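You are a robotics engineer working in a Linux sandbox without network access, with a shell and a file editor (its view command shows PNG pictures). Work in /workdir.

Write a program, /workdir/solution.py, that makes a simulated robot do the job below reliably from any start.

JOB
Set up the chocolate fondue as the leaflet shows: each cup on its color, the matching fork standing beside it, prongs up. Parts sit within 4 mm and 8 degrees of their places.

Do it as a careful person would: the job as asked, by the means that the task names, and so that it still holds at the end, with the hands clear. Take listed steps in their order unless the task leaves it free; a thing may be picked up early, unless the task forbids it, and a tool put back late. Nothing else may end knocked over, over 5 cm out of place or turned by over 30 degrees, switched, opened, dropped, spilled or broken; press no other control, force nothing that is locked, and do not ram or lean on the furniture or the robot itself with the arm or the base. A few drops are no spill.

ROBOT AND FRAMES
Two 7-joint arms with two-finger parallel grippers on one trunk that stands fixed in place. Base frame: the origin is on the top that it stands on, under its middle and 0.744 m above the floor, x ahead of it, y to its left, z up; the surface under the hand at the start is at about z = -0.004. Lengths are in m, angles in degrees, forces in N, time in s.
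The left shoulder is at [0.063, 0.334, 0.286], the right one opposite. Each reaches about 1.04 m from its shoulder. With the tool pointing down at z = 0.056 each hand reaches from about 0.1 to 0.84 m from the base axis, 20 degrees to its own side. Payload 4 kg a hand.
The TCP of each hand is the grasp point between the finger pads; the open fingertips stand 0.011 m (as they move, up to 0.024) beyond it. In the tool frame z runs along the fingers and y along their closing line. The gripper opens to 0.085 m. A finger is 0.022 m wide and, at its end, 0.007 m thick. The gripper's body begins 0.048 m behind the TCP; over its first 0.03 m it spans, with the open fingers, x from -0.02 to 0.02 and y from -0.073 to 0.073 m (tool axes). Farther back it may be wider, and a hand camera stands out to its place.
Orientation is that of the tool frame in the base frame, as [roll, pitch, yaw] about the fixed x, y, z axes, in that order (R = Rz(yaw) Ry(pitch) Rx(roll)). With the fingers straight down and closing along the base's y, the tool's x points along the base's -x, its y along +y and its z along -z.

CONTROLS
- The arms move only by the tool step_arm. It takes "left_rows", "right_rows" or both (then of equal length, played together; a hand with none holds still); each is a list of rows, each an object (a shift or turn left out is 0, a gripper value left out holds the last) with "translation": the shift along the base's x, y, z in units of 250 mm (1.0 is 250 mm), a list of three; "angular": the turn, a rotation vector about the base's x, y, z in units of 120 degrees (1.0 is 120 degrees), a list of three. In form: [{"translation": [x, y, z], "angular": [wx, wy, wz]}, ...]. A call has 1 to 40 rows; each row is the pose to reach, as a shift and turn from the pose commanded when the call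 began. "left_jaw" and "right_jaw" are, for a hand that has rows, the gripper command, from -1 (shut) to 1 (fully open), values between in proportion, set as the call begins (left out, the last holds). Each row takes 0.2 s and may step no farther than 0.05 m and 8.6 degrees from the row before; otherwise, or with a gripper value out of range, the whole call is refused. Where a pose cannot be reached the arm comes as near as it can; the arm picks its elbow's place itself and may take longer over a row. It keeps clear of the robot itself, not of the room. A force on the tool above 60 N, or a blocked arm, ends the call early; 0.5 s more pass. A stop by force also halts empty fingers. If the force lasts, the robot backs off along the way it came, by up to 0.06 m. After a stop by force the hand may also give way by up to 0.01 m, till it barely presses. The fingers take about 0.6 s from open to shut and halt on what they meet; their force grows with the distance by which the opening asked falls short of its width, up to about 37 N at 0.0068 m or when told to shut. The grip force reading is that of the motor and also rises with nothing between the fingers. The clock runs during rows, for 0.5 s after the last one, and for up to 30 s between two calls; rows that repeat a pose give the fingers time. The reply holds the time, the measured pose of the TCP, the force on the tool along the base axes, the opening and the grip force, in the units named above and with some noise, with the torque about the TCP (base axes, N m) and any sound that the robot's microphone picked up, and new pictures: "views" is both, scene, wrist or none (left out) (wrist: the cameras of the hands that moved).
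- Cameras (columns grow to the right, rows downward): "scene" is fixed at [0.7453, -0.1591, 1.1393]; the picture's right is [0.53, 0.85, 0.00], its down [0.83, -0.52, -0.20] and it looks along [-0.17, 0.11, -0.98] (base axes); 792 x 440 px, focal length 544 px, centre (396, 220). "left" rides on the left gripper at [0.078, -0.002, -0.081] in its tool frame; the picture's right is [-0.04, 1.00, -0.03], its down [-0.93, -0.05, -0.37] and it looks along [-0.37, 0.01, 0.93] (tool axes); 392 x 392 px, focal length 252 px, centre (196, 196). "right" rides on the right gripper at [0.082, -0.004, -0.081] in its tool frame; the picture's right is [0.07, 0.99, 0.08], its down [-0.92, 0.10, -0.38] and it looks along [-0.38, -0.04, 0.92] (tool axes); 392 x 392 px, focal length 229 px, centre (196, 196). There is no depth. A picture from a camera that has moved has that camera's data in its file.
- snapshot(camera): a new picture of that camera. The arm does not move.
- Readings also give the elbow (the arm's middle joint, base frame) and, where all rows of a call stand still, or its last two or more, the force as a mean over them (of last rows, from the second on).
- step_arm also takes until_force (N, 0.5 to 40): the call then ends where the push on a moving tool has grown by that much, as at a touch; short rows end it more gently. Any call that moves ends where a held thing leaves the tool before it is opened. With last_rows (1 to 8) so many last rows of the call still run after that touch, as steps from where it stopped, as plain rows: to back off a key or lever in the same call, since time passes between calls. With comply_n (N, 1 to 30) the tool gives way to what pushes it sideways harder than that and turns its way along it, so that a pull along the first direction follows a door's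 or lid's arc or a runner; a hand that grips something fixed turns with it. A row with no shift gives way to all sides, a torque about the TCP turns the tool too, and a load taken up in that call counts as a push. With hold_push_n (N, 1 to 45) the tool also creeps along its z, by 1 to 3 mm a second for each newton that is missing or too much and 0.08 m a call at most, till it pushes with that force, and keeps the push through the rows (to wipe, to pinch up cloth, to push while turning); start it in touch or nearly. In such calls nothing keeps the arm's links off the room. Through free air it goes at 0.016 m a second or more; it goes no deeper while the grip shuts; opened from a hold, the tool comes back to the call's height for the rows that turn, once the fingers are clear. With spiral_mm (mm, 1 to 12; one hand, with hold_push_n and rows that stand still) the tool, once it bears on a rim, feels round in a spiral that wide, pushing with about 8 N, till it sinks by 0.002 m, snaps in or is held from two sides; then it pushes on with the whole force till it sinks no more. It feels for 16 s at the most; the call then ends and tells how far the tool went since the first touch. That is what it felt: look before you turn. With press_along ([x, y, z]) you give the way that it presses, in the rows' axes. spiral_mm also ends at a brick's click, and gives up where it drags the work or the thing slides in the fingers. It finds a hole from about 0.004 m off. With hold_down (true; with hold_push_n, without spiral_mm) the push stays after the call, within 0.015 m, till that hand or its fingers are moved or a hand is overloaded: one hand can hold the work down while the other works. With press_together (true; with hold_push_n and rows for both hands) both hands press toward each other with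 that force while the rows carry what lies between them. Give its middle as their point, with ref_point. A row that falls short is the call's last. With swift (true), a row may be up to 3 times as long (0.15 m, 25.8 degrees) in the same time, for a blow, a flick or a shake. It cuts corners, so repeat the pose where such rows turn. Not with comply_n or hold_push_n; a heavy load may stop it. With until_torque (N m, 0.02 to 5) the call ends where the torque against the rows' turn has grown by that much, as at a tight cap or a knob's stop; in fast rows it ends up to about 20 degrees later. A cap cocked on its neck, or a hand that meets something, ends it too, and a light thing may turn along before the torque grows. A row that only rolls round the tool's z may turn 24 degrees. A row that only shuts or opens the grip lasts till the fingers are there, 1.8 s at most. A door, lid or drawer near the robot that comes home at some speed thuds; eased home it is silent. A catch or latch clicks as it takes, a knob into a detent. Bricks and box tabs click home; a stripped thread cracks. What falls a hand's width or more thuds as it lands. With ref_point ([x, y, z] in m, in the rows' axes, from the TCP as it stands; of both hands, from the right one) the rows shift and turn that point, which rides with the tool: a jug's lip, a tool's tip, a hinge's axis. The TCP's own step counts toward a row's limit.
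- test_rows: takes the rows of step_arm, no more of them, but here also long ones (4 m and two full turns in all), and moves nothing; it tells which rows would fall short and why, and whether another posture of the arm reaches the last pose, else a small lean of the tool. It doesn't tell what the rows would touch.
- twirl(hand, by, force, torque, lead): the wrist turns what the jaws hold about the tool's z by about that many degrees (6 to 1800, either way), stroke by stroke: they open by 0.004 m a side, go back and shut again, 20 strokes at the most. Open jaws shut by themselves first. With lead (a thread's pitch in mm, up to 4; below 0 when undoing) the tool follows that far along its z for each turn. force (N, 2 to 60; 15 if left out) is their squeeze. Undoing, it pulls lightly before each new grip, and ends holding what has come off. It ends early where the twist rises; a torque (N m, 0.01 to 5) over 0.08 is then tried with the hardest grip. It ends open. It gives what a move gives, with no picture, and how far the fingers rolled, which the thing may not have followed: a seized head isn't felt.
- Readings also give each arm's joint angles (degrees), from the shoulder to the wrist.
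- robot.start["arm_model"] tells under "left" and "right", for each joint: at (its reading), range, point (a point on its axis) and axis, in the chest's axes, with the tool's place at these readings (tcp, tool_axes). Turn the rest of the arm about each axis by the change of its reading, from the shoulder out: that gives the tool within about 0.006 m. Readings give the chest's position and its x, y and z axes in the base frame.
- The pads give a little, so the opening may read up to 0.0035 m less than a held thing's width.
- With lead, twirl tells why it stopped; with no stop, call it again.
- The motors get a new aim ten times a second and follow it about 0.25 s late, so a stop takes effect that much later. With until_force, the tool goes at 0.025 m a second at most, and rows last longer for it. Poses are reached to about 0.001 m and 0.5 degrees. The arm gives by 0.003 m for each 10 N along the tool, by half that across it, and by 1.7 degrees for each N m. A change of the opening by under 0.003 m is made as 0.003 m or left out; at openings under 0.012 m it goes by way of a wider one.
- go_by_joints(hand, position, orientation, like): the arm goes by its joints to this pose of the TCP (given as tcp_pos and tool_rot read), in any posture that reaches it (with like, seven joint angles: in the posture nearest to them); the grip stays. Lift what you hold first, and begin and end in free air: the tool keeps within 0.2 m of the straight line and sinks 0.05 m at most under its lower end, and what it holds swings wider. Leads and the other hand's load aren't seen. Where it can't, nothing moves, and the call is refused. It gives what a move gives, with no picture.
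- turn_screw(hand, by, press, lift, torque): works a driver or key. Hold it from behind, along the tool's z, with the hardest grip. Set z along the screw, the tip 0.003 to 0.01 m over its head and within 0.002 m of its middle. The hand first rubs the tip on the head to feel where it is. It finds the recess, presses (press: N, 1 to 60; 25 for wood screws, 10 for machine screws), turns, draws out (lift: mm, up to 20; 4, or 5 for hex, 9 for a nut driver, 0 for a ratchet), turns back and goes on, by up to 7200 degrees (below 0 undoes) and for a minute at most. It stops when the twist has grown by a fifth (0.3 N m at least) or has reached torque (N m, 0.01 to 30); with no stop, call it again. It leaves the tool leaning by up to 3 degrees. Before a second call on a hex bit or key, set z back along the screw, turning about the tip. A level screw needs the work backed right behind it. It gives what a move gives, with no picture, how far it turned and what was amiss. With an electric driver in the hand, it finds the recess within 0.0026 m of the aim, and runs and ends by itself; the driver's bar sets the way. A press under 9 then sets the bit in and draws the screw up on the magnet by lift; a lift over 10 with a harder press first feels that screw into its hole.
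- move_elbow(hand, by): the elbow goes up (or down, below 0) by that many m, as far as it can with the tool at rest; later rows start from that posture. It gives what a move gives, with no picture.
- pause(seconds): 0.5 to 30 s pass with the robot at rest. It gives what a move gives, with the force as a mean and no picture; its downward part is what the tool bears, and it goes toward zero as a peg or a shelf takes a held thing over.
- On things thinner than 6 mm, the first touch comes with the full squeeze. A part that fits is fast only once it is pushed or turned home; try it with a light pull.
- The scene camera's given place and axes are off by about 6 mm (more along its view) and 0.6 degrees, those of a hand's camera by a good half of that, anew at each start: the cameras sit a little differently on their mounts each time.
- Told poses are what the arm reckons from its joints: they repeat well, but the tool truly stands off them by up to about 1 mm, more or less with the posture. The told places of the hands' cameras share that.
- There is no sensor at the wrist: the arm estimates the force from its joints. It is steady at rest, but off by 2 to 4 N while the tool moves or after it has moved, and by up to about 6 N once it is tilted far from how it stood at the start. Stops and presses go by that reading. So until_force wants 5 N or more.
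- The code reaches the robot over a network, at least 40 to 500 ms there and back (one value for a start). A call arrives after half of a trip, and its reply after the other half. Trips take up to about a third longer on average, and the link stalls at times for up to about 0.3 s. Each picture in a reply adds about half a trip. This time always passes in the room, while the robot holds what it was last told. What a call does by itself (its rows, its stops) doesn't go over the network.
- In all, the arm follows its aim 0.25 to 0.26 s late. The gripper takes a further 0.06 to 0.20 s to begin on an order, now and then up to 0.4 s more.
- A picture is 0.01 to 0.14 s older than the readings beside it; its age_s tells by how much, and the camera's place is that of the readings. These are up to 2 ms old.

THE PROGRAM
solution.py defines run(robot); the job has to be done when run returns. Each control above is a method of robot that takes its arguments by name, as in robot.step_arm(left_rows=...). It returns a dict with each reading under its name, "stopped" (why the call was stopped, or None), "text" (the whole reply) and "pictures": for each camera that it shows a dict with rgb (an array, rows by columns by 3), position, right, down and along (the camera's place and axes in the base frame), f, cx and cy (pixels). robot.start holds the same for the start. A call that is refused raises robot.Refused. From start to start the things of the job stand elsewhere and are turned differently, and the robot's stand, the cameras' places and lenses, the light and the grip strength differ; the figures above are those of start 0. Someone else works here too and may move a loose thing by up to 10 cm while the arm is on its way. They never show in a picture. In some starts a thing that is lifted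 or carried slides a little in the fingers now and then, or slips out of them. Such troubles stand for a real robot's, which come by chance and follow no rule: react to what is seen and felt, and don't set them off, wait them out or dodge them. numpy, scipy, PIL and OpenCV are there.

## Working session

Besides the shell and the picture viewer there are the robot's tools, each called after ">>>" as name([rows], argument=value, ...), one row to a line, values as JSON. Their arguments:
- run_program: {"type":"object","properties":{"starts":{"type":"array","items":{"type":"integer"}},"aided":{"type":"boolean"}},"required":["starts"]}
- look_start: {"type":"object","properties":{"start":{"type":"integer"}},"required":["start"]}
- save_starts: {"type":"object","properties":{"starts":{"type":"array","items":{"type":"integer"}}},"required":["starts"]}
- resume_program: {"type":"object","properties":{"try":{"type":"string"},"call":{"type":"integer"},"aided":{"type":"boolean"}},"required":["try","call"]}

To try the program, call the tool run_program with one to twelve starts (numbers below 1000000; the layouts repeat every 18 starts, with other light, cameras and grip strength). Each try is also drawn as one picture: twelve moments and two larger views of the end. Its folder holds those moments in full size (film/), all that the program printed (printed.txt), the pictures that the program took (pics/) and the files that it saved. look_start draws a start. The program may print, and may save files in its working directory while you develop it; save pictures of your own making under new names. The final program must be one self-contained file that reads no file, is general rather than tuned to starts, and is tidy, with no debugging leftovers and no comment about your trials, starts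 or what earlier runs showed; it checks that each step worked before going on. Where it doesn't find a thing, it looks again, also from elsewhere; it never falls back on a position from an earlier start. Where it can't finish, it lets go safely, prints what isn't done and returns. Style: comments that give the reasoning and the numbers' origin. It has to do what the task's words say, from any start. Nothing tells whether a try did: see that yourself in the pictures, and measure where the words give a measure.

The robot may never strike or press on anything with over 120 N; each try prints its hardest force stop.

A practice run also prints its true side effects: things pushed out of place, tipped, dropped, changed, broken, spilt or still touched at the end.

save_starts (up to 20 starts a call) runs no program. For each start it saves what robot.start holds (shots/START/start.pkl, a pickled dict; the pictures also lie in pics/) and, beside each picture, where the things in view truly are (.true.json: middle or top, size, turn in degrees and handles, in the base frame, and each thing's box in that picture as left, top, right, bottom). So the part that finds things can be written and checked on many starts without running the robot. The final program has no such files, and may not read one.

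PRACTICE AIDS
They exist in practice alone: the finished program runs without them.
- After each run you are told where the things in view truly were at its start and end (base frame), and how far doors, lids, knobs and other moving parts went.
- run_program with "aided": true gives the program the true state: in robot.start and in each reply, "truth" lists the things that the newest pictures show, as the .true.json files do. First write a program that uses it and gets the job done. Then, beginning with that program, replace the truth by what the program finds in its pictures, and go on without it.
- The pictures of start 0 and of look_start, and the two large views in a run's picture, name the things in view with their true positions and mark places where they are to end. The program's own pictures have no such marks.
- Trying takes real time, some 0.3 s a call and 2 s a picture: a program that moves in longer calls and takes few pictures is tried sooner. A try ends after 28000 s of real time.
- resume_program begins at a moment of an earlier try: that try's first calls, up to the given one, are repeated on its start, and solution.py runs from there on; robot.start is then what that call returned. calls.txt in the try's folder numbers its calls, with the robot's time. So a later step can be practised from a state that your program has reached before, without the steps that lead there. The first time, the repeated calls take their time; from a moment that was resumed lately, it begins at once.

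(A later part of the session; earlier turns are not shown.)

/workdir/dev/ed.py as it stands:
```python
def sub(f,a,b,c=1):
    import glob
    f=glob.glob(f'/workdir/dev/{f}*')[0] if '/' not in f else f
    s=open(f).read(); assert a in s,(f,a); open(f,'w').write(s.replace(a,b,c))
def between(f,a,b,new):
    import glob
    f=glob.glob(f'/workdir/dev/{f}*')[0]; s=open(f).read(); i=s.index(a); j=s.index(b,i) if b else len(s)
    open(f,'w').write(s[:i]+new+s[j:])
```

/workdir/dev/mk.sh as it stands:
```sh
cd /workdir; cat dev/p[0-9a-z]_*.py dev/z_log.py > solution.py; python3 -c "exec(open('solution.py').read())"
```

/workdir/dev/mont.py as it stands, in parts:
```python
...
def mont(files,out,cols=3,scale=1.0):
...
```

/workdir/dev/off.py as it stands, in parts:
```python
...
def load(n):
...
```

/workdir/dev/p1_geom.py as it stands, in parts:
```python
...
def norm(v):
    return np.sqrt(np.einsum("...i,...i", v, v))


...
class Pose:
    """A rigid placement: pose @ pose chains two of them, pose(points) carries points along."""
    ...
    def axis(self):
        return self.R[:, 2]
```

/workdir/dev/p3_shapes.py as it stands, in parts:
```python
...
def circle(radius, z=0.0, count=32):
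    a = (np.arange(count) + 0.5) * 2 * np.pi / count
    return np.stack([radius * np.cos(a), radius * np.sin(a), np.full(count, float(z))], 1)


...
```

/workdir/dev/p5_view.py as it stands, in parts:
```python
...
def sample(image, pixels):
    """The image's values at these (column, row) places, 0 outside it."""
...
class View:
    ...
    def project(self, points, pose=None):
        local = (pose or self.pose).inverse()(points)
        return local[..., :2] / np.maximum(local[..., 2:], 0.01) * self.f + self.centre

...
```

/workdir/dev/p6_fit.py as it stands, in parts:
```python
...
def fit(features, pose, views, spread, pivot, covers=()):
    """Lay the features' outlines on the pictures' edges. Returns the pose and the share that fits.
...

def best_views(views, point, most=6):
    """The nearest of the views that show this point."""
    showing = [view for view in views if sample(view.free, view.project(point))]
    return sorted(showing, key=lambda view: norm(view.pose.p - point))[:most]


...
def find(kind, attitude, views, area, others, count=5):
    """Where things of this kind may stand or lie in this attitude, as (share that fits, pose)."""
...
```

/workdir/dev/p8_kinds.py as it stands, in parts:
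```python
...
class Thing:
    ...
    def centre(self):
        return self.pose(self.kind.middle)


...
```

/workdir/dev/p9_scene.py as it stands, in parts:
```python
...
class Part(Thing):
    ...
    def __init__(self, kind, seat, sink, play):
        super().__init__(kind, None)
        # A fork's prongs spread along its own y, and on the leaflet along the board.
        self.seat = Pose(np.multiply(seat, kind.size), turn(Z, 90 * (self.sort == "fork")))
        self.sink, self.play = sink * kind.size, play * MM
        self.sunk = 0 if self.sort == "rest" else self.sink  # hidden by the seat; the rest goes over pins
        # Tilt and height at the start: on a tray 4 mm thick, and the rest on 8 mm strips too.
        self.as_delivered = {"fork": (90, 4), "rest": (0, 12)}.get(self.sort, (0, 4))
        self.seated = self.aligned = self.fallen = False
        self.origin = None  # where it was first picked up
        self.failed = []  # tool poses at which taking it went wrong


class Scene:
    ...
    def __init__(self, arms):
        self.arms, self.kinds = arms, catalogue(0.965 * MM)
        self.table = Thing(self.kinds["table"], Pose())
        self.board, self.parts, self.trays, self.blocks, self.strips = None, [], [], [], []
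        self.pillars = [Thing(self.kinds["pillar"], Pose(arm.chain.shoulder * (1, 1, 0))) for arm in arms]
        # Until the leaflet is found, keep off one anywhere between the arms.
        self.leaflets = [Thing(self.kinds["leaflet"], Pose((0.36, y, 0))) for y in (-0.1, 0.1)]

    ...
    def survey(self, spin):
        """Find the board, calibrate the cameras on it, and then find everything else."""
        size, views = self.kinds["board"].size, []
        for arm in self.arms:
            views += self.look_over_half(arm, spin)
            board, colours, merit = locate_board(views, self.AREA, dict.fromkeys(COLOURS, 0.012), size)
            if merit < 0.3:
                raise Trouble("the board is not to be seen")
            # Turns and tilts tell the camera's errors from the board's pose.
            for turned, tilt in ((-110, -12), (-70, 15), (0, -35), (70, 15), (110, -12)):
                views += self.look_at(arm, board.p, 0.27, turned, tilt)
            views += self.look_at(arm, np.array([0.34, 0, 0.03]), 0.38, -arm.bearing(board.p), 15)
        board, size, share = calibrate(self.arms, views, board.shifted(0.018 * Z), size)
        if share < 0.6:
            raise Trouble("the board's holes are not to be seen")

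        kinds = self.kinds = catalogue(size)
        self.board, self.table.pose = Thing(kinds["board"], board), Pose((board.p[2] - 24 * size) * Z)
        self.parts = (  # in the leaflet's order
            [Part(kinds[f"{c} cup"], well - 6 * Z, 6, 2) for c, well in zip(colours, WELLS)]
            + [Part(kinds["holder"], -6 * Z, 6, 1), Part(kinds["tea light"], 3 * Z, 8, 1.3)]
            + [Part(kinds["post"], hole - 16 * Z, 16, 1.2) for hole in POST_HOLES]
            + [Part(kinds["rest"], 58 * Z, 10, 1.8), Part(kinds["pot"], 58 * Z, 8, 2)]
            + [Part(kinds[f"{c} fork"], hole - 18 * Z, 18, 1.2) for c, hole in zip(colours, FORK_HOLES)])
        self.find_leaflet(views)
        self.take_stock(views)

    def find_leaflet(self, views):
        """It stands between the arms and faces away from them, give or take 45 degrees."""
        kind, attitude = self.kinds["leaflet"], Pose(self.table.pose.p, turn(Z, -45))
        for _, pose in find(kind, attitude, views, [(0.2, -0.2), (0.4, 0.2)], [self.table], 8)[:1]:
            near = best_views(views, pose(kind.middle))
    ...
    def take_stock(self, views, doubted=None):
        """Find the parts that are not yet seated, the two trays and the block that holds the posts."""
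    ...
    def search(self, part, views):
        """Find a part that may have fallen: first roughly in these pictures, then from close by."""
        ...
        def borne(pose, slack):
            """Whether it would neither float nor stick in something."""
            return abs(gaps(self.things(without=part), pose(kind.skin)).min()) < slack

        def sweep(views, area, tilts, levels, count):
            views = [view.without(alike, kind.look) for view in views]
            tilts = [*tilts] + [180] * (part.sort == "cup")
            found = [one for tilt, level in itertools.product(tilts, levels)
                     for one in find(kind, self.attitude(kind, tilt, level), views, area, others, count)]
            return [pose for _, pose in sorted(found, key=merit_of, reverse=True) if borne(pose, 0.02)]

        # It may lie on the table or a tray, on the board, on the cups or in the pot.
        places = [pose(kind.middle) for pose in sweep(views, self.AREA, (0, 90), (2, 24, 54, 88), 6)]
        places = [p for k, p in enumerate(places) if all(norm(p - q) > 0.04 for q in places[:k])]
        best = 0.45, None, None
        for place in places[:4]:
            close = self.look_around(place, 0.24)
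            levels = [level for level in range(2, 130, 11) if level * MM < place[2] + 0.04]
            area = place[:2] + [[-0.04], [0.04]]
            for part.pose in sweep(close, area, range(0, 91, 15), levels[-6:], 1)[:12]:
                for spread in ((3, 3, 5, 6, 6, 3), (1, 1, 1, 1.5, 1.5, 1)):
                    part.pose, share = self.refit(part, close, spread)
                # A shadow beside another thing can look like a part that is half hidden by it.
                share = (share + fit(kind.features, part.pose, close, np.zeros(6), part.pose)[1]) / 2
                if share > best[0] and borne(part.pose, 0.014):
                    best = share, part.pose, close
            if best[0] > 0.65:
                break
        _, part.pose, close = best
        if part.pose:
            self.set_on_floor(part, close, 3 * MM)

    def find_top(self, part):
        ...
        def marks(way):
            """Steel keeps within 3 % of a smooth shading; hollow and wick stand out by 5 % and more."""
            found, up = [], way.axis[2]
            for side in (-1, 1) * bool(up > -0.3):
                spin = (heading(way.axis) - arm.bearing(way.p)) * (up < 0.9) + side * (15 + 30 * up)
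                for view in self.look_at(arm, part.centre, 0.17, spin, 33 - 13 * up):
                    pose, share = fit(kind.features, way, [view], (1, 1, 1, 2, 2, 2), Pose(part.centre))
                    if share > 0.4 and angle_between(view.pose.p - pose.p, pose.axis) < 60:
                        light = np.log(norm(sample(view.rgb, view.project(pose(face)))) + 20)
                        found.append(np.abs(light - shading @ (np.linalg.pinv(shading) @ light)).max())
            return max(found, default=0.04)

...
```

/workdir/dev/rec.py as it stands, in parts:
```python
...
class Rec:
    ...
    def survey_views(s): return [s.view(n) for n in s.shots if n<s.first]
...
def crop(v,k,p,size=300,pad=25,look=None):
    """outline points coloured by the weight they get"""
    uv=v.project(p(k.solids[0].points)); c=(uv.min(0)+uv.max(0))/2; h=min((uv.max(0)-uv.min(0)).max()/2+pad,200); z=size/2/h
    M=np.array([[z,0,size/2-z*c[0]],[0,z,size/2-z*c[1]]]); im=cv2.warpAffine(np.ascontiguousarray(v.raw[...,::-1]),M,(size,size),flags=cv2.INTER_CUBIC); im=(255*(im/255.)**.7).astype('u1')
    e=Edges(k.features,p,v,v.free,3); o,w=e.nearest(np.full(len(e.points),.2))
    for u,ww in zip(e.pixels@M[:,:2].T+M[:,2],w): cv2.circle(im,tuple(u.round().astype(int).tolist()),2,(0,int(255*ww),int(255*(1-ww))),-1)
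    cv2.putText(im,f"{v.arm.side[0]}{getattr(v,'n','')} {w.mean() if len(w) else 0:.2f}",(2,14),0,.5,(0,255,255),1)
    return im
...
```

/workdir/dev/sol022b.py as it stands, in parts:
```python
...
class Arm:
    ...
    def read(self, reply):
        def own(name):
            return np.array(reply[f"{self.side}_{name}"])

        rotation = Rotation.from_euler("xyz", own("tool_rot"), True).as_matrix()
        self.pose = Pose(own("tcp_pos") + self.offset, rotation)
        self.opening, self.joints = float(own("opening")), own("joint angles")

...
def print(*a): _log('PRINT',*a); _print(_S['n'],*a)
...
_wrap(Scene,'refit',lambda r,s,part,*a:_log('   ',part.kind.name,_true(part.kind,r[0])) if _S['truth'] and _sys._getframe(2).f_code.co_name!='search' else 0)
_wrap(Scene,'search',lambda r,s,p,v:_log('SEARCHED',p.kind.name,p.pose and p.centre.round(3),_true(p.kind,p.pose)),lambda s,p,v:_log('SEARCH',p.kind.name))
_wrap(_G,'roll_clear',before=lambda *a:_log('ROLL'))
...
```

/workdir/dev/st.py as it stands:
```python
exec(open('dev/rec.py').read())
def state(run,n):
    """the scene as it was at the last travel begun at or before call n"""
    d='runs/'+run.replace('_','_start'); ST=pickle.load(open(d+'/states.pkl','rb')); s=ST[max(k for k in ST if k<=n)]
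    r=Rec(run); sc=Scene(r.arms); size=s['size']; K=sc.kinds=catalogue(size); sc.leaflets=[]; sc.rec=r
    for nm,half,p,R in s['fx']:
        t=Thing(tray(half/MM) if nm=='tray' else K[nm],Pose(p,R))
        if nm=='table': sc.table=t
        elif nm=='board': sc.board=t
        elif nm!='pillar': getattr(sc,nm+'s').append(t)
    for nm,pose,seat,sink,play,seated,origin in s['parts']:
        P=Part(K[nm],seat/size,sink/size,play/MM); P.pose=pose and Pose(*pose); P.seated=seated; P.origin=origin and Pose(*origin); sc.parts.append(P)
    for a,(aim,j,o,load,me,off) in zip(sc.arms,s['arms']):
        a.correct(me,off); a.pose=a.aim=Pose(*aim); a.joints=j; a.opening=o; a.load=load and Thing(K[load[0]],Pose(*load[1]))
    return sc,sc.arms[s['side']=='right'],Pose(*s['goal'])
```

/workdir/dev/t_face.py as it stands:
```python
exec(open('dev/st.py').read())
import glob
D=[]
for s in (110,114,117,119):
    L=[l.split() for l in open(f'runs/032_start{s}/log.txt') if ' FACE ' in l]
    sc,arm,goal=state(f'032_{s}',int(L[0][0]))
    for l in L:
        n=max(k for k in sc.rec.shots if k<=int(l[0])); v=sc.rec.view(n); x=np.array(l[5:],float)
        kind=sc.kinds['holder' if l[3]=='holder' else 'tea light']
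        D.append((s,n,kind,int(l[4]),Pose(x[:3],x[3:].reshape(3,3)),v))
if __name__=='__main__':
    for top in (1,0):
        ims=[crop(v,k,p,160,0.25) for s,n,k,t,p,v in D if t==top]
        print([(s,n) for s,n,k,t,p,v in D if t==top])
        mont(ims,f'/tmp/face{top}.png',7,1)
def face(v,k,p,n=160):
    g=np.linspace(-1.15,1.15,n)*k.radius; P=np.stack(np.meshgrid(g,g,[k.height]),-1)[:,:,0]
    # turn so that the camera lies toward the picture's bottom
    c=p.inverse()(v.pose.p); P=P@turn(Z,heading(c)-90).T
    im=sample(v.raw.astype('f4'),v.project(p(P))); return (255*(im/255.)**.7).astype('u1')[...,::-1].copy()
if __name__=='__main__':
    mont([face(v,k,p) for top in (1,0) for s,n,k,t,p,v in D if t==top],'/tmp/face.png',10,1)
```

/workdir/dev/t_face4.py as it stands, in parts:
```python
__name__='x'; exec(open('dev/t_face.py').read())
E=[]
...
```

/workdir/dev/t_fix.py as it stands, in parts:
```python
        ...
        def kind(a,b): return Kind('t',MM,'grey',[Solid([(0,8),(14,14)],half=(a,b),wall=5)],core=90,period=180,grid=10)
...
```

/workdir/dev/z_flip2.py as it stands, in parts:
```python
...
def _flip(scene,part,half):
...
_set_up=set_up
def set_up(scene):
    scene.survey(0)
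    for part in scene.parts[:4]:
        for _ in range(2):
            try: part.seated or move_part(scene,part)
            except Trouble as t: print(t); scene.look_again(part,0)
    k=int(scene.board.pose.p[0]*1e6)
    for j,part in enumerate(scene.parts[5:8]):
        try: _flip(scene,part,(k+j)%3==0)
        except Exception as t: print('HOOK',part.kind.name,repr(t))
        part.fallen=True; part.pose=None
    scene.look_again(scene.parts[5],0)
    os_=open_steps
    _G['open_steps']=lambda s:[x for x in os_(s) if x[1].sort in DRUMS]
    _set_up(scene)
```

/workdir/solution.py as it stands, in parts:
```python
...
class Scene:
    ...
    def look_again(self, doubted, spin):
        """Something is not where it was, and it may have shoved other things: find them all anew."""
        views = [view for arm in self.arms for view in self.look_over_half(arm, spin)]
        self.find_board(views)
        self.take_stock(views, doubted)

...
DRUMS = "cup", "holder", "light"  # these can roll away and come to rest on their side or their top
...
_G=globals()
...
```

```bash
cd /workdir && cat > dev/t_face5.py <<'E'
exec(open('dev/st.py').read())
s=open('dev/t_face.py').read(); exec(s[s.index('def face'):s.rindex('if __name')])
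ims=[]
for run,n,shots in (('033_116',326,(322,325)),('033_109',337,(333,336))):
    sc,arm,goal=state(run,n); part=sc.parts[6]; kind=part.kind
    for k in shots:
        view=sc.rec.view(k)
        F = np.vstack([circle(r * kind.radius, kind.height, 64) for r in np.linspace(0, 0.7, 15)])
        x, y, _ = F.T / kind.radius
        shading = np.stack([x ** 0, x, y, x * x, x * y, y * y], 1)
        pose, share = fit(kind.features, part.pose, [view], (1, 1, 1, 2, 2, 2), Pose(part.centre))
        light = np.log(norm(sample(view.rgb, view.project(pose(F)))) + 20)
        print(share,np.abs(light - shading @ np.linalg.lstsq(shading, light, rcond=None)[0]).max()); ims.append(face(view,kind,pose,200))
sc,arm,goal=state('033_110',361); kind=sc.parts[5].kind
p=Pose((0.646,-0.227,sc.table.pose.p[2]+4*kind.size))@kind.end_for_end
V=[sc.rec.view(k) for k in sc.rec.shots if 360<k<=395]; print([v.n for v in V])
V=V[:3]; p,sh=fit(kind.features,p,V,(5,5,2,2,2,0),Pose(p(kind.middle))); print(p.p,sh)
ims+=[crop(v,kind,p,200,8) for v in V]
mont(ims,'/tmp/face.png',7,1)
E
OMP_NUM_THREADS=1 python3 dev/t_face5.py
```

```text
0.4731250549321865 0.05656152168586992
0.5163792178297515 0.040054564973586615
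0.43468815816869344 0.6632067836872713
0.48858856373587123 0.7656268654863139
[366, 369, 372, 378, 381, 384, 389, 392, 395]
[ 0.64544669 -0.22413246  0.03466127] 0.4730549834066261
```

View /tmp/face.png

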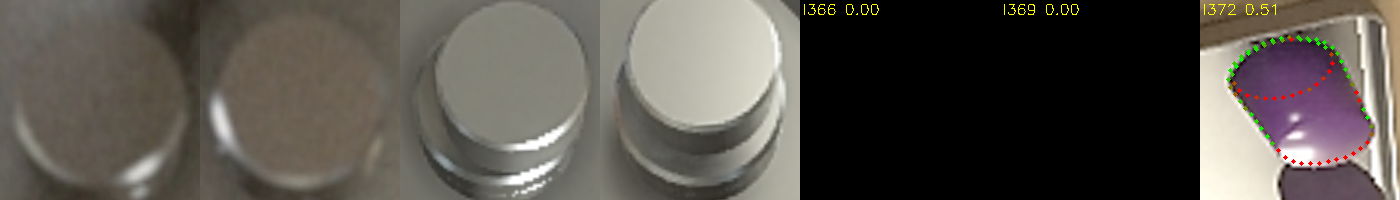

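```bash
cd /workdir && cat > dev/t_phantom.py <<'E'
exec(open('dev/st.py').read())
for d in sorted(glob.glob('runs/02[3-9]_*')+glob.glob('runs/033_*')):
    if not os.path.exists(d+'/states.pkl'): continue
    run=d[5:].replace('start',''); L=[l for l in open(d+'/log.txt') if 'SEARCHED' in l and 'None' not in l]
    if not L: continue
    ST=pickle.load(open(d+'/states.pkl','rb')); V=None
    for l in L[:8]:
        n=int(l.split()[0]); c=np.array(l.split('[')[1].split(']')[0].split(),float)
        ks=[k for k in ST if k>=n]
        if not ks: continue
        sc,arm,goal=state(run,min(ks)); P=[p for p in sc.parts if p.pose and norm(p.centre-c)<.003]
        if not P: continue
        part=P[0]; V=V or sc.rec.survey_views(); near=best_views(V,part.centre)
        print(run,n,part.kind.name,c,'before %.2f %.2f'%(fit(part.kind.features,part.pose,near,np.zeros(6),part.pose)[1],fit(part.kind.features,part.pose,near,(1,1,1,1,1,1),part.pose)[1]),'origin',part.origin and round(norm(part.origin.p-part.pose.p),3),l[l.find('err'):].strip()[:36] if 'err' in l else '')
E
OMP_NUM_THREADS=1 python3 dev/t_phantom.py
```

```text
023_76 237 holder [ 0.563 -0.076  0.018] before 0.33 0.33 origin 0.26 err[-0.8  0.  -0.4] tilt 1/0 yaw 109
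023_76 365 post [0.611 0.144 0.037] before 0.04 0.05 origin 0.185 err[-0.2  0.3  0.5] tilt 0/0 yaw 0/-
023_76 639 red fork [ 0.492 -0.371  0.003] before 0.00 0.00 origin 0.074 err[-0.6 -0.9  0. ] tilt 90/90 yaw -
023_77 264 post [0.592 0.363 0.039] before 0.65 0.66 origin 0.041 err[-0.5  0.4  0.9] tilt 0/0 yaw 79/
023_77 310 post [ 0.414 -0.064  0.059] before 0.28 0.28 origin None err[ 0.3  0.1 16.9] tilt 0/0 yaw -0/
023_77 383 post [0.6   0.405 0.039] before 0.57 0.57 origin 0.059 err[-0.6  0.7  0.9] tilt 0/0 yaw 80/
023_77 394 post [0.572 0.267 0.003] before 0.01 0.01 origin None err[ 0.2 -0.3  1.2] tilt 90/90 yaw -
023_77 438 post [ 0.414 -0.064  0.059] before 0.27 0.28 origin None err[ 0.3 -0.8 16.9] tilt 0/0 yaw -0/
023_77 515 post [0.559 0.412 0.039] before 0.66 0.67 origin 0.042 err[0.3 0.5 0.9] tilt 0/0 yaw 80/-14
023_77 526 post [0.572 0.267 0.003] before 0.01 0.01 origin None err[ 0.1 -0.1  1.1] tilt 90/90 yaw -
023_77 571 post [ 0.414 -0.064  0.059] before 0.27 0.28 origin None err[ 0.1 -0.6 16.9] tilt 0/0 yaw -0/
023_78 134 red cup [ 0.667 -0.026  0.032] before 0.00 0.00 origin 0.273 err[-0.7 -0.5  1. ] tilt 1/0 yaw 0/1
023_78 576 green fork [ 0.521 -0.321  0.001] before 0.00 0.00 origin 0.064 
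023_79 155 yellow cup [ 0.615 -0.066  0.029] before 0.15 0.16 origin 0.435 err[ 0.1 -0.7  2. ] tilt 2/0 yaw 1/1
023_79 284 holder [0.55  0.051 0.002] before 0.02 0.02 origin 0.174 err[ 0.2 -0.7  0.3] tilt 0/0 yaw 0/1
023_79 565 red fork [ 0.607 -0.44   0.004] before 0.00 0.00 origin 0.138 err[-1.  -1.2  0.6] tilt 90/90 yaw -
023_80 125 red cup [ 0.387 -0.163  0.033] before 0.10 0.13 origin 0.436 err[ 0.  -0.1  3.1] tilt 2/0 yaw -0/
023_80 209 yellow cup [0.62  0.252 0.017] before 0.00 0.01 origin None err[-0.9 -0.6  0.2] tilt 0/0 yaw -1/
023_80 342 holder [0.535 0.158 0.008] before 0.67 0.70 origin 0.001 err[-0.3  0.   0.3] tilt 0/0 yaw -0/
023_80 473 tea light [0.352 0.214 0.015] before 0.40 0.43 origin 0.191 err[-163.2  198.9  -19.9] tilt 84/90
023_80 571 tea light [0.351 0.208 0.019] before 0.34 0.39 origin 0.193 err[-164.3  192.9  -16.1] tilt 84/90
023_80 657 tea light [0.512 0.014 0.059] before 0.08 0.08 origin 0.222 err[-2.5 -0.9 24.4] tilt 93/90 yaw -
023_80 786 tea light [ 0.242 -0.313  0.019] before 0.29 0.29 origin 0.617 err[-272.8 -327.9  -15.6] tilt 75/90
023_80 892 tea light [0.513 0.015 0.058] before 0.08 0.08 origin 0.221 err[-2.4 -0.4 23.5] tilt 92/90 yaw -
023_81 177 green cup [ 0.669 -0.274  0.015] before 0.00 0.00 origin None err[-0.3 -0.9 -0.8] tilt 0/0 yaw -1/
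023_81 363 post [0.467 0.444 0.039] before 0.70 0.70 origin 0.065 err[ 0.1 -0.3  0.1] tilt 0/0 yaw -0/
023_81 385 post [0.466 0.013 0.054] before 0.21 0.20 origin None err[-0.8  0.   2.1] tilt 13/14 yaw -
023_81 566 post [0.519 0.505 0.039] before 0.60 0.61 origin 0.042 err[-0.5 -0.3  0.1] tilt 0/0 yaw 13/
023_81 577 post [0.607 0.388 0.003] before 0.04 0.04 origin None err[-1.2  0.   0.4] tilt 90/90 yaw -
023_81 621 post [0.469 0.013 0.059] before 0.01 0.01 origin None err[-0.6 -0.6 16. ] tilt 1/0 yaw 0/2
023_81 694 post [0.607 0.388 0.004] before 0.04 0.04 origin 0.105 err[-1.1 -0.2  0.9] tilt 91/90 yaw 5
023_81 705 post [0.491 0.468 0.019] before 0.13 0.14 origin None err[ 0.2 -0.  -0.3] tilt 90/90 yaw 1
023_82 143 orange cup [ 0.398 -0.117  0.03 ] before 0.14 0.14 origin 0.362 err[-0.6  0.3  1.7] tilt 3/0 yaw 0/1
023_82 321 tea light [0.514 0.06  0.052] before 0.06 0.06 origin 0.233 err[ 0.6 -0.6 -0. ] tilt 2/0 yaw -0/
023_82 576 purple fork [ 0.576 -0.386  0.003] before 0.01 0.01 origin 0.117 
023_83 145 orange cup [0.583 0.027 0.03 ] before 0.20 0.20 origin 0.306 err[-0.  -0.3  1.4] tilt 1/0 yaw -2/
023_83 459 blue fork [ 0.489 -0.298  0.004] before 0.00 0.00 origin 0.025 
024_81 350 post [0.336 0.497 0.005] before 0.46 0.48 origin 0.104 err[-193.2   32.8  -34.4] tilt 88/0 
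024_81 444 post [0.338 0.498 0.004] before 0.44 0.46 origin 0.182 err[-190.6   33.7  -34.9] tilt 91/0 
024_81 541 post [0.337 0.497 0.005] before 0.47 0.48 origin 0.103 err[-192.5   33.   -34.3] tilt 88/0 
024_81 636 post [0.367 0.504 0.005] before 0.44 0.46 origin 0.074 err[-161.7   40.5  -34.5] tilt 89/0 
024_81 732 post [0.339 0.5   0.012] before 0.47 0.53 origin 0.182 err[-190.4   35.6  -27.1] tilt 83/0 
024_81 826 post [0.582 0.095 0.027] before 0.01 0.02 origin 0.43 err[-0.4  3.8  3.7] tilt 90/90 yaw 8
024_81 994 rest [0.532 0.052 0.079] before 0.03 0.03 origin 0.43 err[-0.2 -0.6 -1.2] tilt 8/8 yaw 83/
024_81 1212 post [ 0.42  -0.405  0.007] before 0.43 0.43 origin 0.868 err[ -56.3 -417.6  -36.3] tilt 90/0 
024_84 127 red cup [ 0.459 -0.1    0.032] before 0.11 0.11 origin 0.485 err[ 0.6 -0.1  0.1] tilt 0/0 yaw 97/
024_84 306 holder [0.507 0.016 0.023] before 0.37 0.39 origin 0.223 err[0.5 0.2 1. ] tilt 0/0 yaw 97/179
024_84 595 post [ 0.431 -0.38   0.004] before 0.59 0.65 origin 0.737 err[ -37.3 -345.9  -41.3] tilt 89/0 
024_84 700 post [ 0.446 -0.435  0.013] before 0.54 0.57 origin 0.789 err[ -21.8 -400.5  -32.2] tilt 94/0 
024_85 189 blue cup [0.64  0.225 0.011] before 0.09 0.09 origin None 
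024_85 306 holder [ 0.486 -0.048  0.016] before 0.26 0.27 origin 0.249 err[-0.2  0.6 -0.4] tilt 0/0 yaw 104
024_85 404 post [ 0.456 -0.102  0.038] before 0.19 0.20 origin 0.508 err[-0.2  0.3 -0.3] tilt 0/0 yaw 105
024_85 631 orange fork [ 0.526 -0.194  0.036] before 0.13 0.13 origin 0.211 err[ 0.2 -0.3 -0.4] tilt 0/0 yaw -16
024_86 265 post [0.439 0.073 0.044] before 0.22 0.27 origin 0.481 err[-0.3 -0.3 -0.3] tilt 0/0 yaw 96/
024_86 403 rest [0.478 0.121 0.078] before 0.02 0.03 origin 0.404 err[-0.3 -0.3  0.1] tilt 0/0 yaw 96/
024_86 574 rest [0.478 0.121 0.078] before 0.02 0.03 origin 0.404 err[-0.2 -0.2  0.1] tilt 0/0 yaw 96/
024_86 723 rest [0.478 0.121 0.078] before 0.02 0.03 origin 0.404 err[-0.2 -0.2  0.1] tilt 0/0 yaw 97/
024_86 874 rest [0.478 0.121 0.078] before 0.03 0.03 origin 0.404 err[-0.2 -0.3  0.1] tilt 0/0 yaw 96/
024_86 1046 rest [0.478 0.121 0.078] before 0.03 0.03 origin 0.404 err[-0.2 -0.4  0.1] tilt 0/0 yaw 96/
024_86 1221 rest [0.478 0.121 0.078] before 0.02 0.03 origin 0.404 err[-0.2 -0.3  0.1] tilt 0/0 yaw 96/
024_87 280 post [ 0.523 -0.021  0.047] before 0.16 0.16 origin 0.455 err[ 0.1 -0.   0.2] tilt 0/0 yaw 89/
024_87 448 rest [0.479 0.027 0.083] before 0.02 0.02 origin 0.415 err[-0.1 -0.4  0.4] tilt 1/0 yaw -2/
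024_87 714 rest [0.479 0.027 0.083] before 0.01 0.02 origin 0.415 err[-0.1 -0.5  0.4] tilt 1/0 yaw -2/
024_87 933 rest [0.479 0.026 0.083] before 0.02 0.02 origin 0.415 err[-0.2 -0.7 -0.3] tilt 0/0 yaw -2/
024_87 1161 rest [0.479 0.026 0.084] before 0.01 0.01 origin 0.416 err[-0.2 -0.7  0.6] tilt 1/0 yaw -2/
024_87 1411 rest [0.479 0.026 0.083] before 0.01 0.02 origin 0.416 err[-0.1 -0.6  0.4] tilt 1/0 yaw -2/
024_87 1657 rest [0.479 0.026 0.083] before 0.02 0.02 origin 0.415 err[-0.2 -0.6 -0.1] tilt 0/0 yaw -2/
025_77 284 post [ 0.506 -0.069  0.043] before 0.17 0.18 origin 0.485 err[-0.3 -0.2  0.9] tilt 0/0 yaw 87/
025_77 429 pot [ 0.462 -0.022  0.106] before 0.06 0.07 origin 0.301 err[ 0.2 -1.1  0.7] tilt 0/0 yaw 88/
025_77 561 blue fork [0.479 0.139 0.073] before 0.00 0.00 origin 0.561 
025_77 626 blue fork [0.471 0.131 0.059] before 0.00 0.00 origin 0.561 
025_77 740 blue fork [0.472 0.132 0.071] before 0.00 0.00 origin 0.559 
025_81 314 post [0.578 0.092 0.043] before 0.16 0.16 origin 0.417 err[-0.2 -0.5  0.3] tilt 0/0 yaw -8/
025_81 416 rest [0.527 0.051 0.079] before 0.03 0.03 origin 0.428 err[-0.2  0.2  0.1] tilt 0/0 yaw -7/
025_84 127 red cup [ 0.46  -0.099  0.032] before 0.13 0.13 origin 0.484 err[ 0.6 -0.5 -0. ] tilt 0/0 yaw 97/
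025_84 306 holder [0.506 0.016 0.023] before 0.37 0.39 origin 0.223 err[ 0.7 -0.2  0.9] tilt 0/0 yaw 97/
025_84 446 post [0.457 0.054 0.045] before 0.25 0.29 origin 0.342 err[ 0.5 -0.2  0.4] tilt 0/0 yaw 97/
025_86 264 post [0.439 0.073 0.044] before 0.24 0.26 origin 0.455 err[-0.2 -0.4 -0.2] tilt 0/0 yaw 96/
025_86 403 rest [0.478 0.121 0.078] before 0.02 0.02 origin 0.404 err[-0.1 -0.1  0.1] tilt 0/0 yaw 97/
025_86 506 pot [0.479 0.121 0.104] before 0.07 0.07 origin 0.284 err[-0.   0.1 -0. ] tilt 0/0 yaw 103
025_86 666 purple fork [0.522 0.281 0.042] before 0.00 0.00 origin 0.459 
025_87 171 green cup [ 0.614 -0.343  0.019] before 0.03 0.04 origin None err[ 0.7 -0.9 -0.4] tilt 0/0 yaw -1/
025_87 342 post [ 0.523 -0.021  0.046] before 0.18 0.18 origin 0.501 err[ 0.1  0.1 -0.5] tilt 0/0 yaw 89/
025_87 462 rest [0.479 0.026 0.082] before 0.02 0.02 origin 0.416 err[-0.   0.  -0.7] tilt 0/0 yaw 88/
025_87 693 yellow fork [ 0.537 -0.134  0.045] before 0.00 0.00 origin 0.265 err[ 0.5 -1.1 -0.7] tilt 0/2 yaw 178
025_88 146 orange cup [ 0.493 -0.048  0.029] before 0.16 0.16 origin 0.3 err[1.2 0.5 0. ] tilt 0/0 yaw 84/-10
025_88 238 green cup [ 0.597 -0.294  0.016] before 0.00 0.00 origin None err[ 0.6  0.7 -0.4] tilt 0/0 yaw 1/-
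025_88 387 tea light [0.504 0.061 0.028] before 0.18 0.18 origin 0.342 err[ 1.1  0.9 -0.1] tilt 0/0 yaw 84/
025_88 480 post [0.456 0.021 0.042] before 0.25 0.28 origin 0.432 err[0.8 0.5 0.5] tilt 0/0 yaw 84/-76
026_103 308 post [ 0.447 -0.05   0.021] before 0.03 0.09 origin 0.358 err[0.9 0.3 1.5] tilt 88/90 yaw -119
026_103 686 green fork [ 0.358 -0.309  0.001] before 0.00 0.00 origin 0.131 
026_89 259 tea light [0.512 0.079 0.025] before 0.19 0.20 origin 0.335 err[-0.1 -0.4 -0. ] tilt 0/0 yaw 95/
026_89 440 pot [0.476 0.327 0.025] before 0.19 0.20 origin 0.037 err[-0.4  3.9 -1.8] tilt 0/11 yaw -1
026_89 600 green fork [ 0.448 -0.257  0.001] before 0.00 0.00 origin 0.148 
026_90 181 green cup [ 0.633 -0.048  0.03 ] before 0.13 0.13 origin 0.474 err[-0.7  0.5  0.5] tilt 0/0 yaw -24
026_90 416 rest [0.559 0.116 0.011] before 0.06 0.06 origin 0.245 err[-0.6  0.1  0.1] tilt 9/9 yaw -12
026_90 533 blue fork [ 0.542 -0.525  0.006] before 0.00 0.00 origin 0.118 
026_93 160 yellow cup [ 0.519 -0.178  0.032] before 0.16 0.16 origin 0.522 err[-0.4 -0.9  0.2] tilt 0/0 yaw 99/
026_93 525 purple fork [ 0.439 -0.336  0.008] before 0.01 0.01 origin 0.054 
026_95 325 post [ 0.51  -0.079  0.021] before 0.00 0.01 origin 0.474 err[-0.3  0.9 -0.5] tilt 86/90 yaw -
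026_95 475 rest [0.538 0.218 0.033] before 0.15 0.15 origin 0.209 err[-0.3 -1.1 -3.5] tilt 27/27 yaw 4
026_95 593 blue fork [ 0.472 -0.379  0.01 ] before 0.00 0.00 origin 0.076 
026_95 777 blue fork [0.479 0.138 0.023] before 0.00 0.00 origin 0.567 
026_97 124 red cup [ 0.662 -0.005  0.011] before 0.00 0.00 origin 0.321 err[-0.1 -0.8  0.5] tilt 0/0 yaw -0/
026_97 390 rest [ 0.55   0.075 -0.002] before 0.02 0.03 origin 0.344 err[-0.2 -0.   0.5] tilt 0/0 yaw 57/
026_97 453 rest [ 0.48   0.117 -0.002] before 0.04 0.04 origin 0.282 err[-0.1 -0.   0.5] tilt 0/0 yaw 56/
026_97 689 purple fork [ 0.41  -0.277  0.004] before 0.00 0.00 origin 0.056 
026_98 135 red cup [ 0.539 -0.017  0.037] before 0.00 0.00 origin 0.234 err[-0.3  0.3  0.7] tilt 2/0 yaw 153
026_98 470 pot [ 0.369 -0.477  0.057] before 0.33 0.36 origin 0.701 err[-127.4 -571.5   31.1] tilt 94/33
026_98 792 pot [0.506 0.075 0.061] before 0.16 0.16 origin 0.143 err[ 10.2 -38.3  25.2] tilt 34/33 ya
026_98 907 blue fork [ 0.408 -0.441  0.006] before 0.00 0.00 origin 0.087 
026_99 125 red cup [0.541 0.253 0.011] before 0.00 0.00 origin 0.188 err[-0.3 -0.3 -0.7] tilt 0/0 yaw -1/
026_99 494 green fork [ 0.546 -0.128 -0.001] before 0.00 0.00 origin 0.148 
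027_99 192 blue cup [0.596 0.381 0.015] before 0.08 0.08 origin None 
028_98 115 red cup [0.603 0.194 0.017] before 0.07 0.08 origin None err[-0.8 -0.4  0.2] tilt 0/0 yaw -0/
029_108 193 blue cup [0.603 0.256 0.017] before 0.00 0.00 origin None 
029_109 309 holder [0.539 0.111 0.015] before 0.06 0.06 origin 0.114 
029_109 391 holder [0.597 0.213 0.001] before 0.53 0.60 origin 0.003 
029_109 621 tea light [ 0.44  -0.191  0.01 ] before 0.54 0.55 origin 0.575 
029_109 716 tea light [ 0.44  -0.191  0.01 ] before 0.55 0.55 origin 0.575 
029_109 810 tea light [0.386 0.459 0.016] before 0.40 0.44 origin 0.114 
029_109 904 tea light [ 0.441 -0.191  0.012] before 0.51 0.54 origin 0.575 
029_109 998 tea light [ 0.44  -0.191  0.01 ] before 0.55 0.56 origin 0.575 
029_109 1093 tea light [ 0.44  -0.191  0.01 ] before 0.54 0.55 origin 0.575 
029_112 133 orange cup [ 0.558 -0.413  0.014] before 0.03 0.03 origin None 
029_113 137 orange cup [ 0.595 -0.375  0.014] before 0.06 0.05 origin None 
029_116 137 orange cup [ 0.487 -0.463  0.017] before 0.02 0.02 origin None 
029_118 137 orange cup [ 0.531 -0.4    0.015] before 0.01 0.01 origin None 
033_109 296 purple cup [ 0.704 -0.218  0.014] before 0.63 0.69 origin 0.001 
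033_109 456 tea light [0.388 0.459 0.02 ] before 0.38 0.37 origin 0.121 err[-52.4 417.2 -13. ] tilt 90/180 y
033_109 467 post [ 0.405  0.447 -0.   ] before 0.13 0.16 origin None err[-0.4  0.1 -2.4] tilt 90/90 yaw -
033_109 554 tea light [0.441 0.043 0.026] before 0.23 0.25 origin 0.342 err[ 0.9  1.3 -7. ] tilt 0/180 yaw 1
033_109 576 post [0.405 0.447 0.001] before 0.12 0.16 origin None err[-0.2 -0.3 -1.3] tilt 85/90 yaw 9
033_110 169 green cup [ 0.592 -0.342  0.018] before 0.00 0.00 origin None err[-0.5 -0.5 -0.4] tilt 0/0 yaw 0/-
033_116 283 purple cup [ 0.495 -0.372  0.017] before 0.21 0.25 origin 0.009 
033_116 457 tea light [ 0.547 -0.511  0.023] before 0.44 0.49 origin 0.735 err[ -24.3 -506.2  -12.1] tilt 92/90
033_116 582 tea light [ 0.549 -0.487  0.025] before 0.51 0.52 origin 0.71 err[ -21.5 -481.7   -9.7] tilt 92/90
033_116 707 tea light [ 0.344 -0.316  0.01 ] before 0.31 0.33 origin 0.585 err[-226.7 -311.5  -24.9] tilt 86/90
033_116 822 tea light [ 0.568 -0.006  0.059] before 0.06 0.07 origin 0.231 err[-3.2 -1.  23.9] tilt 93/90 yaw 1
033_116 955 tea light [ 0.571 -0.005  0.037] before 0.07 0.07 origin 0.226 err[0.2 0.2 1.6] tilt 89/90 yaw -7/-
033_116 1076 tea light [ 0.543 -0.547  0.021] before 0.48 0.51 origin 0.77 err[ -29.4 -541.9  -14.2] tilt 90/90
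033_98 138 orange cup [ 0.46  -0.437  0.017] before 0.00 0.00 origin None err[-0.3 -0.3  0.1] tilt 0/0 yaw -0/
033_98 307 purple cup [ 0.493 -0.381  0.017] before 0.54 0.66 origin 0.002 
033_98 465 tea light [ 0.376 -0.32   0.011] before 0.41 0.45 origin 0.578 err[-195.2 -315.7  -24. ] tilt 86/90
033_98 596 tea light [ 0.377 -0.321  0.008] before 0.40 0.39 origin 0.578 err[-194.1 -316.7  -27.1] tilt 88/90
033_98 712 tea light [ 0.566 -0.005  0.058] before 0.06 0.07 origin 0.23 err[-5.  -1.2 23.1] tilt 96/90 yaw 1
033_98 847 tea light [ 0.54  -0.551  0.018] before 0.38 0.42 origin 0.774 err[ -30.  -547.3  -16.7] tilt 88/90
033_98 972 tea light [ 0.376 -0.321  0.01 ] before 0.40 0.41 origin 0.579 err[-194.1 -316.6  -25.2] tilt 88/90
033_98 1093 tea light [ 0.376 -0.32   0.013] before 0.40 0.40 origin 0.579 err[-194.4 -316.5  -22.1] tilt 86/90
```

```bash
cd /workdir && cat > /tmp/e.py <<'E'
exec(open('dev/ed.py').read())
sub('p9','''        self.origin = None  # where it was first picked up
''','''        self.first_seen = self.origin = None  # where it stood at the start, and when first picked up
''')
sub('p9','''        self.pillars = [''','''        self.first_views = []
        self.pillars = [''')
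sub('p9','''        self.take_stock(views)

''','''        self.take_stock(views)
        self.first_views = views
        for part in self.parts:
            part.first_seen = part.pose

''')
sub('p9','''        def sweep(views, area''','''        def deception(pose):
            """A tray's corner may look like the part, but then it did so in the first pictures too."""
            starts = [other.first_seen for other in self.parts if other.kind is kind]
            if not all(start and norm(start.p - pose.p) > 0.015 for start in starts):
                return 0
            return max(share_at(kind, pose, best_views(self.first_views, pose(kind.middle))) - 0.2, 0)

        def sweep(views, area''')
sub('p9','''            return [pose for _, pose in sorted(found, key=merit_of, reverse=True) if borne(pose, 0.02)]
''','''            found = [(share - deception(pose), pose) for share, pose in found if borne(pose, 0.02)]
            return [pose for _, pose in sorted(found, key=merit_of, reverse=True)]
''')
sub('p9','''                share = (share + fit(kind.features, part.pose, close, np.zeros(6), part.pose)[1]) / 2
''','''                share = (share + share_at(kind, part.pose, close)) / 2 - deception(part.pose)
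''')
sub('p9','(2, 24, 54, 88), 6)','(2, 24, 54, 88), 8)')
sub('p6','''def best_views(''','''def share_at(kind, pose, views):
    return fit(kind.features, pose, views, np.zeros(6), pose)[1]


def best_views(''')
sub('p9','''            """Steel keeps within 3 % of a smooth shading; hollow and wick stand out by 5 % and more."""''','''            """The hollow departs from a smooth shading by 10 % and more, the wick by 4 % and more."""''')
sub('p9','default=0.04)','default=0.08 if part.sort == "holder" else 0.04)')
E
python3 /tmp/e.py; sh dev/mk.sh; cat > dev/t_search.py <<'E'
exec(open('dev/st.py').read())
import sys,time
run,n,idx=sys.argv[1],int(sys.argv[2]),int(sys.argv[3])
ST=pickle.load(open('runs/'+run.replace('_','_start')+'/states.pkl','rb'))
sc,arm,goal=state(run,min(k for k in ST if k>=n)); sc.first_views=sc.rec.survey_views()
k0=min(k for k in ST if k>=sc.rec.first-1)
for p,s in zip(sc.parts,ST[k0]['parts']): p.first_seen=s[1] and Pose(*s[1])
V=[sc.rec.view(k) for k in sc.rec.shots if k<=n][-12:]
later=[sc.rec.view(k) for k in sc.rec.shots if n<k<n+130]
def around(point,*a):
    aim=lambda v:norm(v.project(point)-(196,150))
    trip=[later[i:i+3] for i in range(len(later)-2)]; t=min(trip,key=lambda t:max(map(aim,t))); ok=max(map(aim,t))<90
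    print(' look',point.round(3),ok); return t if ok else []
sc.look_around=around
part=sc.parts[idx]; part.pose=None; t=time.time(); sc.search(part,V); print(run,part.kind.name,part.pose and (part.centre.round(3),part.pose.axis.round(2)),time.time()-t)
E
export OMP_NUM_THREADS=1; (python3 dev/t_search.py 029_109 242 6; python3 dev/t_search.py 026_89 237 7 ) > /tmp/a & (python3 dev/t_search.py 033_110 360 6; python3 dev/t_search.py 033_116 389 7) > /tmp/b; wait; cat /tmp/a /tmp/b
```

```text
Still running in the background as job /tmp/bash_jobs.1000/8cce811ac064 (pid 12632).
```

```bash
cat /tmp/bash_jobs.1000/8cce811ac064/std*
```

```text
 look [0.54  0.111 0.016] True
 look [ 0.477 -0.173  0.038] True
 look [ 0.447 -0.191  0.   ] False
 look [0.384 0.454 0.014] True
029_109 holder (array([0.539, 0.111, 0.015]), array([-0.98, -0.21,  0.03])) 400.4310619831085
 look [ 0.531 -0.143  0.009] False
 look [ 0.4   -0.162  0.009] False
 look [0.412 0.513 0.062] True
 look [ 0.708 -0.289  0.036] False
026_89 tea light None 230.33464455604553
 look [ 0.646 -0.304  0.022] False
 look [0.66  0.296 0.042] False
 look [ 0.659 -0.191  0.029] True
 look [0.627 0.181 0.057] False
033_110 holder None 391.4195511341095
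 look [ 0.571 -0.009  0.051] True
 look [ 0.494 -0.571  0.017] True
 look [ 0.567 -0.464  0.035] True
 look [ 0.391 -0.502  0.037] False
033_116 tea light (array([ 0.568, -0.007,  0.058]), array([ 0.24, -0.97, -0.06])) 338.0663993358612
```

```bash
cd /workdir && python3 - <<'E'
s=open('/workdir/dev/z_flip2.py').read()
s=s[:s.index('    k=int(scene')]+'''    k=int(np.argmin(np.abs(scene.board.pose.p[1]-np.array([.021,-.083,.044]))))
    part=scene.parts[(7,6,6)[k]]
    try: _flip(scene,part,k==2)
    except Exception as t: print('HOOK',part.kind.name,repr(t))
    part.fallen=True; part.pose=None
    scene.look_again(part,0)
    os_=open_steps
    _G['open_steps']=lambda s:[x for x in os_(s) if x[1].sort in DRUMS and _S['n']<700]
    _set_up(scene)
'''
s=s.replace('scene.parts[:4]','scene.parts[:6]')
open('/workdir/dev/z_flip2.py','w').write(s)
E
sh dev/mk.sh; cat dev/z_flip2.py >> solution.py
```

```text
(no output)
```

>>> run_program(starts=[110,116,109], aided=true)

```text
start 110: the program ran to its end; ended at 867 s after 413 calls; force stops 0; side effects: none; picture: runs/034_start110/film.png
truly, at the start (base frame, m): fondue board middle [0.465, 0.021, 0.008], turned 86.0 degrees; candle holder middle [0.553, 0.275, 0.008], turned -102.0 degrees; tea light middle [0.545, 0.355, 0.008], turned -70.0 degrees; stand post middle [0.571, 0.413, 0.04], turned -120.0 degrees; stand post middle [0.506, 0.404, 0.04], turned -50.0 degrees; stand post middle [0.572, 0.453, 0.04], turned 133.0 degrees; stand post middle [0.53, 0.476, 0.04], turned 171.0 degrees; pot rest middle [0.422, 0.426, 0.011], turned -173.0 degrees; fondue pot middle [0.442, 0.31, 0.03], turned -91.0 degrees; red dipping cup middle [0.624, 0.369, 0.017], turned -58.0 degrees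; red fondue fork middle [0.469, -0.326, 0.006], turned -93.0 degrees; orange dipping cup middle [0.64, -0.305, 0.018], turned 143.0 degrees; orange fondue fork middle [0.467, -0.213, 0.006], turned -92.0 degrees; yellow dipping cup middle [0.641, 0.44, 0.017], turned -14.0 degrees; yellow fondue fork middle [0.465, -0.406, 0.006], turned -93.0 degrees; green dipping cup middle [0.641, -0.39, 0.018], turned -39.0 degrees
truly, at the end (base frame, m): fondue board middle [0.465, 0.021, 0.008], turned 86.0 degrees; candle holder middle [0.465, 0.021, 0.022], turned -139.0 degrees; tea light middle [0.465, 0.02, 0.03], turned -134.0 degrees; stand post middle [0.571, 0.413, 0.04], turned -120.0 degrees; stand post middle [0.506, 0.404, 0.04], turned -50.0 degrees; stand post middle [0.571, 0.454, 0.04], turned 133.0 degrees; stand post middle [0.53, 0.476, 0.04], turned 172.0 degrees; pot rest middle [0.422, 0.426, 0.011], turned -173.0 degrees; fondue pot middle [0.442, 0.311, 0.03], turned -91.0 degrees; red dipping cup middle [0.395, -0.081, 0.031], turned -48.0 degrees; red fondue fork middle [0.469, -0.326, 0.006], turned -93.0 degrees; orange dipping cup middle [0.457, -0.086, 0.031], turned 124.0 degrees; orange fondue fork middle [0.467, -0.213, 0.006], turned -92.0 degrees; yellow dipping cup middle [0.519, -0.091, 0.031], turned -33.0 degrees; yellow fondue fork middle [0.465, -0.406, 0.006], turned -93.0 degrees; green dipping cup middle [0.41, 0.135, 0.031], turned 19.0 degrees
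168 the fingers did not close on it
269 HOOK tea light Trouble('stopped in row 3 (left hand): the held thing left the tool; the commanded pose is now the measured one')
413 The fondue is set up.
calls 413 clock 867.1 cpu 273

start 116: the program ran to its end; ended at 2583 s after 788 calls; force stops 0; side effects: none; picture: runs/034_start116/film.png
truly, at the start (base frame, m): fondue board middle [0.478, -0.083, 0.008], turned 71.0 degrees; candle holder middle [0.535, 0.158, 0.008], turned -104.0 degrees; tea light middle [0.549, 0.224, 0.008], turned -159.0 degrees; stand post middle [0.577, 0.256, 0.04], turned -24.0 degrees; stand post middle [0.518, 0.252, 0.04], turned -10.0 degrees; stand post middle [0.588, 0.294, 0.04], turned -34.0 degrees; stand post middle [0.551, 0.306, 0.04], turned 102.0 degrees; pot rest middle [0.446, 0.313, 0.011], turned -107.0 degrees; fondue pot middle [0.43, 0.195, 0.029], turned -107.0 degrees; red dipping cup middle [0.634, 0.197, 0.017], turned -55.0 degrees; red fondue fork middle [0.342, -0.447, 0.006], turned -96.0 degrees; orange dipping cup middle [0.525, -0.443, 0.017], turned 10.0 degrees; orange fondue fork middle [0.364, -0.334, 0.006], turned 79.0 degrees; yellow dipping cup middle [0.666, 0.266, 0.017], turned -135.0 degrees; yellow fondue fork middle [0.334, -0.522, 0.006], turned -96.0 degrees; green dipping cup middle [0.511, -0.526, 0.017], turned -6.0 degrees
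truly, at the end (base frame, m): fondue board middle [0.478, -0.083, 0.008], turned 71.0 degrees; candle holder middle [0.487, -0.379, 0.008], turned -172.0 degrees; tea light middle [0.549, 0.224, 0.008], turned -159.0 degrees; stand post middle [0.577, 0.256, 0.04], turned -24.0 degrees; stand post middle [0.518, 0.252, 0.04], turned -10.0 degrees; stand post middle [0.588, 0.294, 0.04], turned -34.0 degrees; stand post middle [0.551, 0.306, 0.04], turned 102.0 degrees; pot rest middle [0.446, 0.313, 0.011], turned -107.0 degrees; fondue pot middle [0.43, 0.195, 0.029], turned -107.0 degrees; red dipping cup middle [0.386, -0.163, 0.03], turned -134.0 degrees; red fondue fork middle [0.342, -0.447, 0.006], turned -96.0 degrees; orange dipping cup middle [0.443, -0.182, 0.03], turned 81.0 degrees; orange fondue fork middle [0.364, -0.334, 0.006], turned 79.0 degrees; yellow dipping cup middle [0.5, -0.202, 0.03], turned -155.0 degrees; yellow fondue fork middle [0.334, -0.522, 0.006], turned -96.0 degrees; green dipping cup middle [0.456, 0.035, 0.03], turned 78.0 degrees
93 it is no longer where it was
268 FLIPPED holder
390 holder: the fingers did not close on it
487 holder: it is not to be found
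584 holder: it is not to be found
678 holder: it is not to be found
788 The fondue is set up.
calls 788 clock 2582.6 cpu 3317

start 109: the program ran to its end; ended at 2153 s after 741 calls; force stops 0; side effects: none; picture: runs/034_start109/film.png
truly, at the start (base frame, m): fondue board middle [0.437, 0.044, 0.004], turned 102.0 degrees; candle holder middle [0.599, 0.212, 0.001], turned 126.0 degrees; tea light middle [0.473, 0.383, 0.004], turned -114.0 degrees; stand post middle [0.475, 0.428, 0.036], turned -134.0 degrees; stand post middle [0.437, 0.417, 0.036], turned -7.0 degrees; stand post middle [0.464, 0.466, 0.036], turned 149.0 degrees; stand post middle [0.403, 0.442, 0.036], turned 139.0 degrees; pot rest middle [0.334, 0.405, 0.008], turned -74.0 degrees; fondue pot middle [0.369, 0.294, 0.026], turned 133.0 degrees; red dipping cup middle [0.562, 0.402, 0.014], turned 22.0 degrees; red fondue fork middle [0.549, -0.313, 0.003], turned -88.0 degrees; orange dipping cup middle [0.696, -0.296, 0.014], turned -35.0 degrees; orange fondue fork middle [0.551, -0.194, 0.003], turned 91.0 degrees; yellow dipping cup middle [0.515, 0.485, 0.014], turned -169.0 degrees; yellow fondue fork middle [0.552, -0.39, 0.003], turned -88.0 degrees; green dipping cup middle [0.7, -0.37, 0.014], turned -14.0 degrees
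truly, at the end (base frame, m): fondue board middle [0.437, 0.044, 0.004], turned 102.0 degrees; candle holder middle [0.438, 0.045, 0.018], turned 85.0 degrees; tea light middle [0.473, 0.383, 0.004], turned -114.0 degrees; stand post middle [0.475, 0.428, 0.036], turned -134.0 degrees; stand post middle [0.437, 0.417, 0.036], turned -7.0 degrees; stand post middle [0.464, 0.466, 0.036], turned 149.0 degrees; stand post middle [0.403, 0.442, 0.036], turned 139.0 degrees; pot rest middle [0.334, 0.405, 0.008], turned -74.0 degrees; fondue pot middle [0.369, 0.294, 0.026], turned 133.0 degrees; red dipping cup middle [0.401, -0.071, 0.027], turned -71.0 degrees; red fondue fork middle [0.549, -0.313, 0.003], turned -88.0 degrees; orange dipping cup middle [0.46, -0.059, 0.027], turned -47.0 degrees; orange fondue fork middle [0.551, -0.194, 0.003], turned 91.0 degrees; yellow dipping cup middle [0.517, -0.046, 0.027], turned 175.0 degrees; yellow fondue fork middle [0.552, -0.39, 0.003], turned -88.0 degrees; green dipping cup middle [0.357, 0.135, 0.027], turned 92.0 degrees
208 ON EDGE holder
323 holder: it is no longer where it was
454 holder: it is no longer where it was
584 holder: it is no longer where it was
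741 The fondue is set up.
calls 741 clock 2153.0 cpu 1965
```

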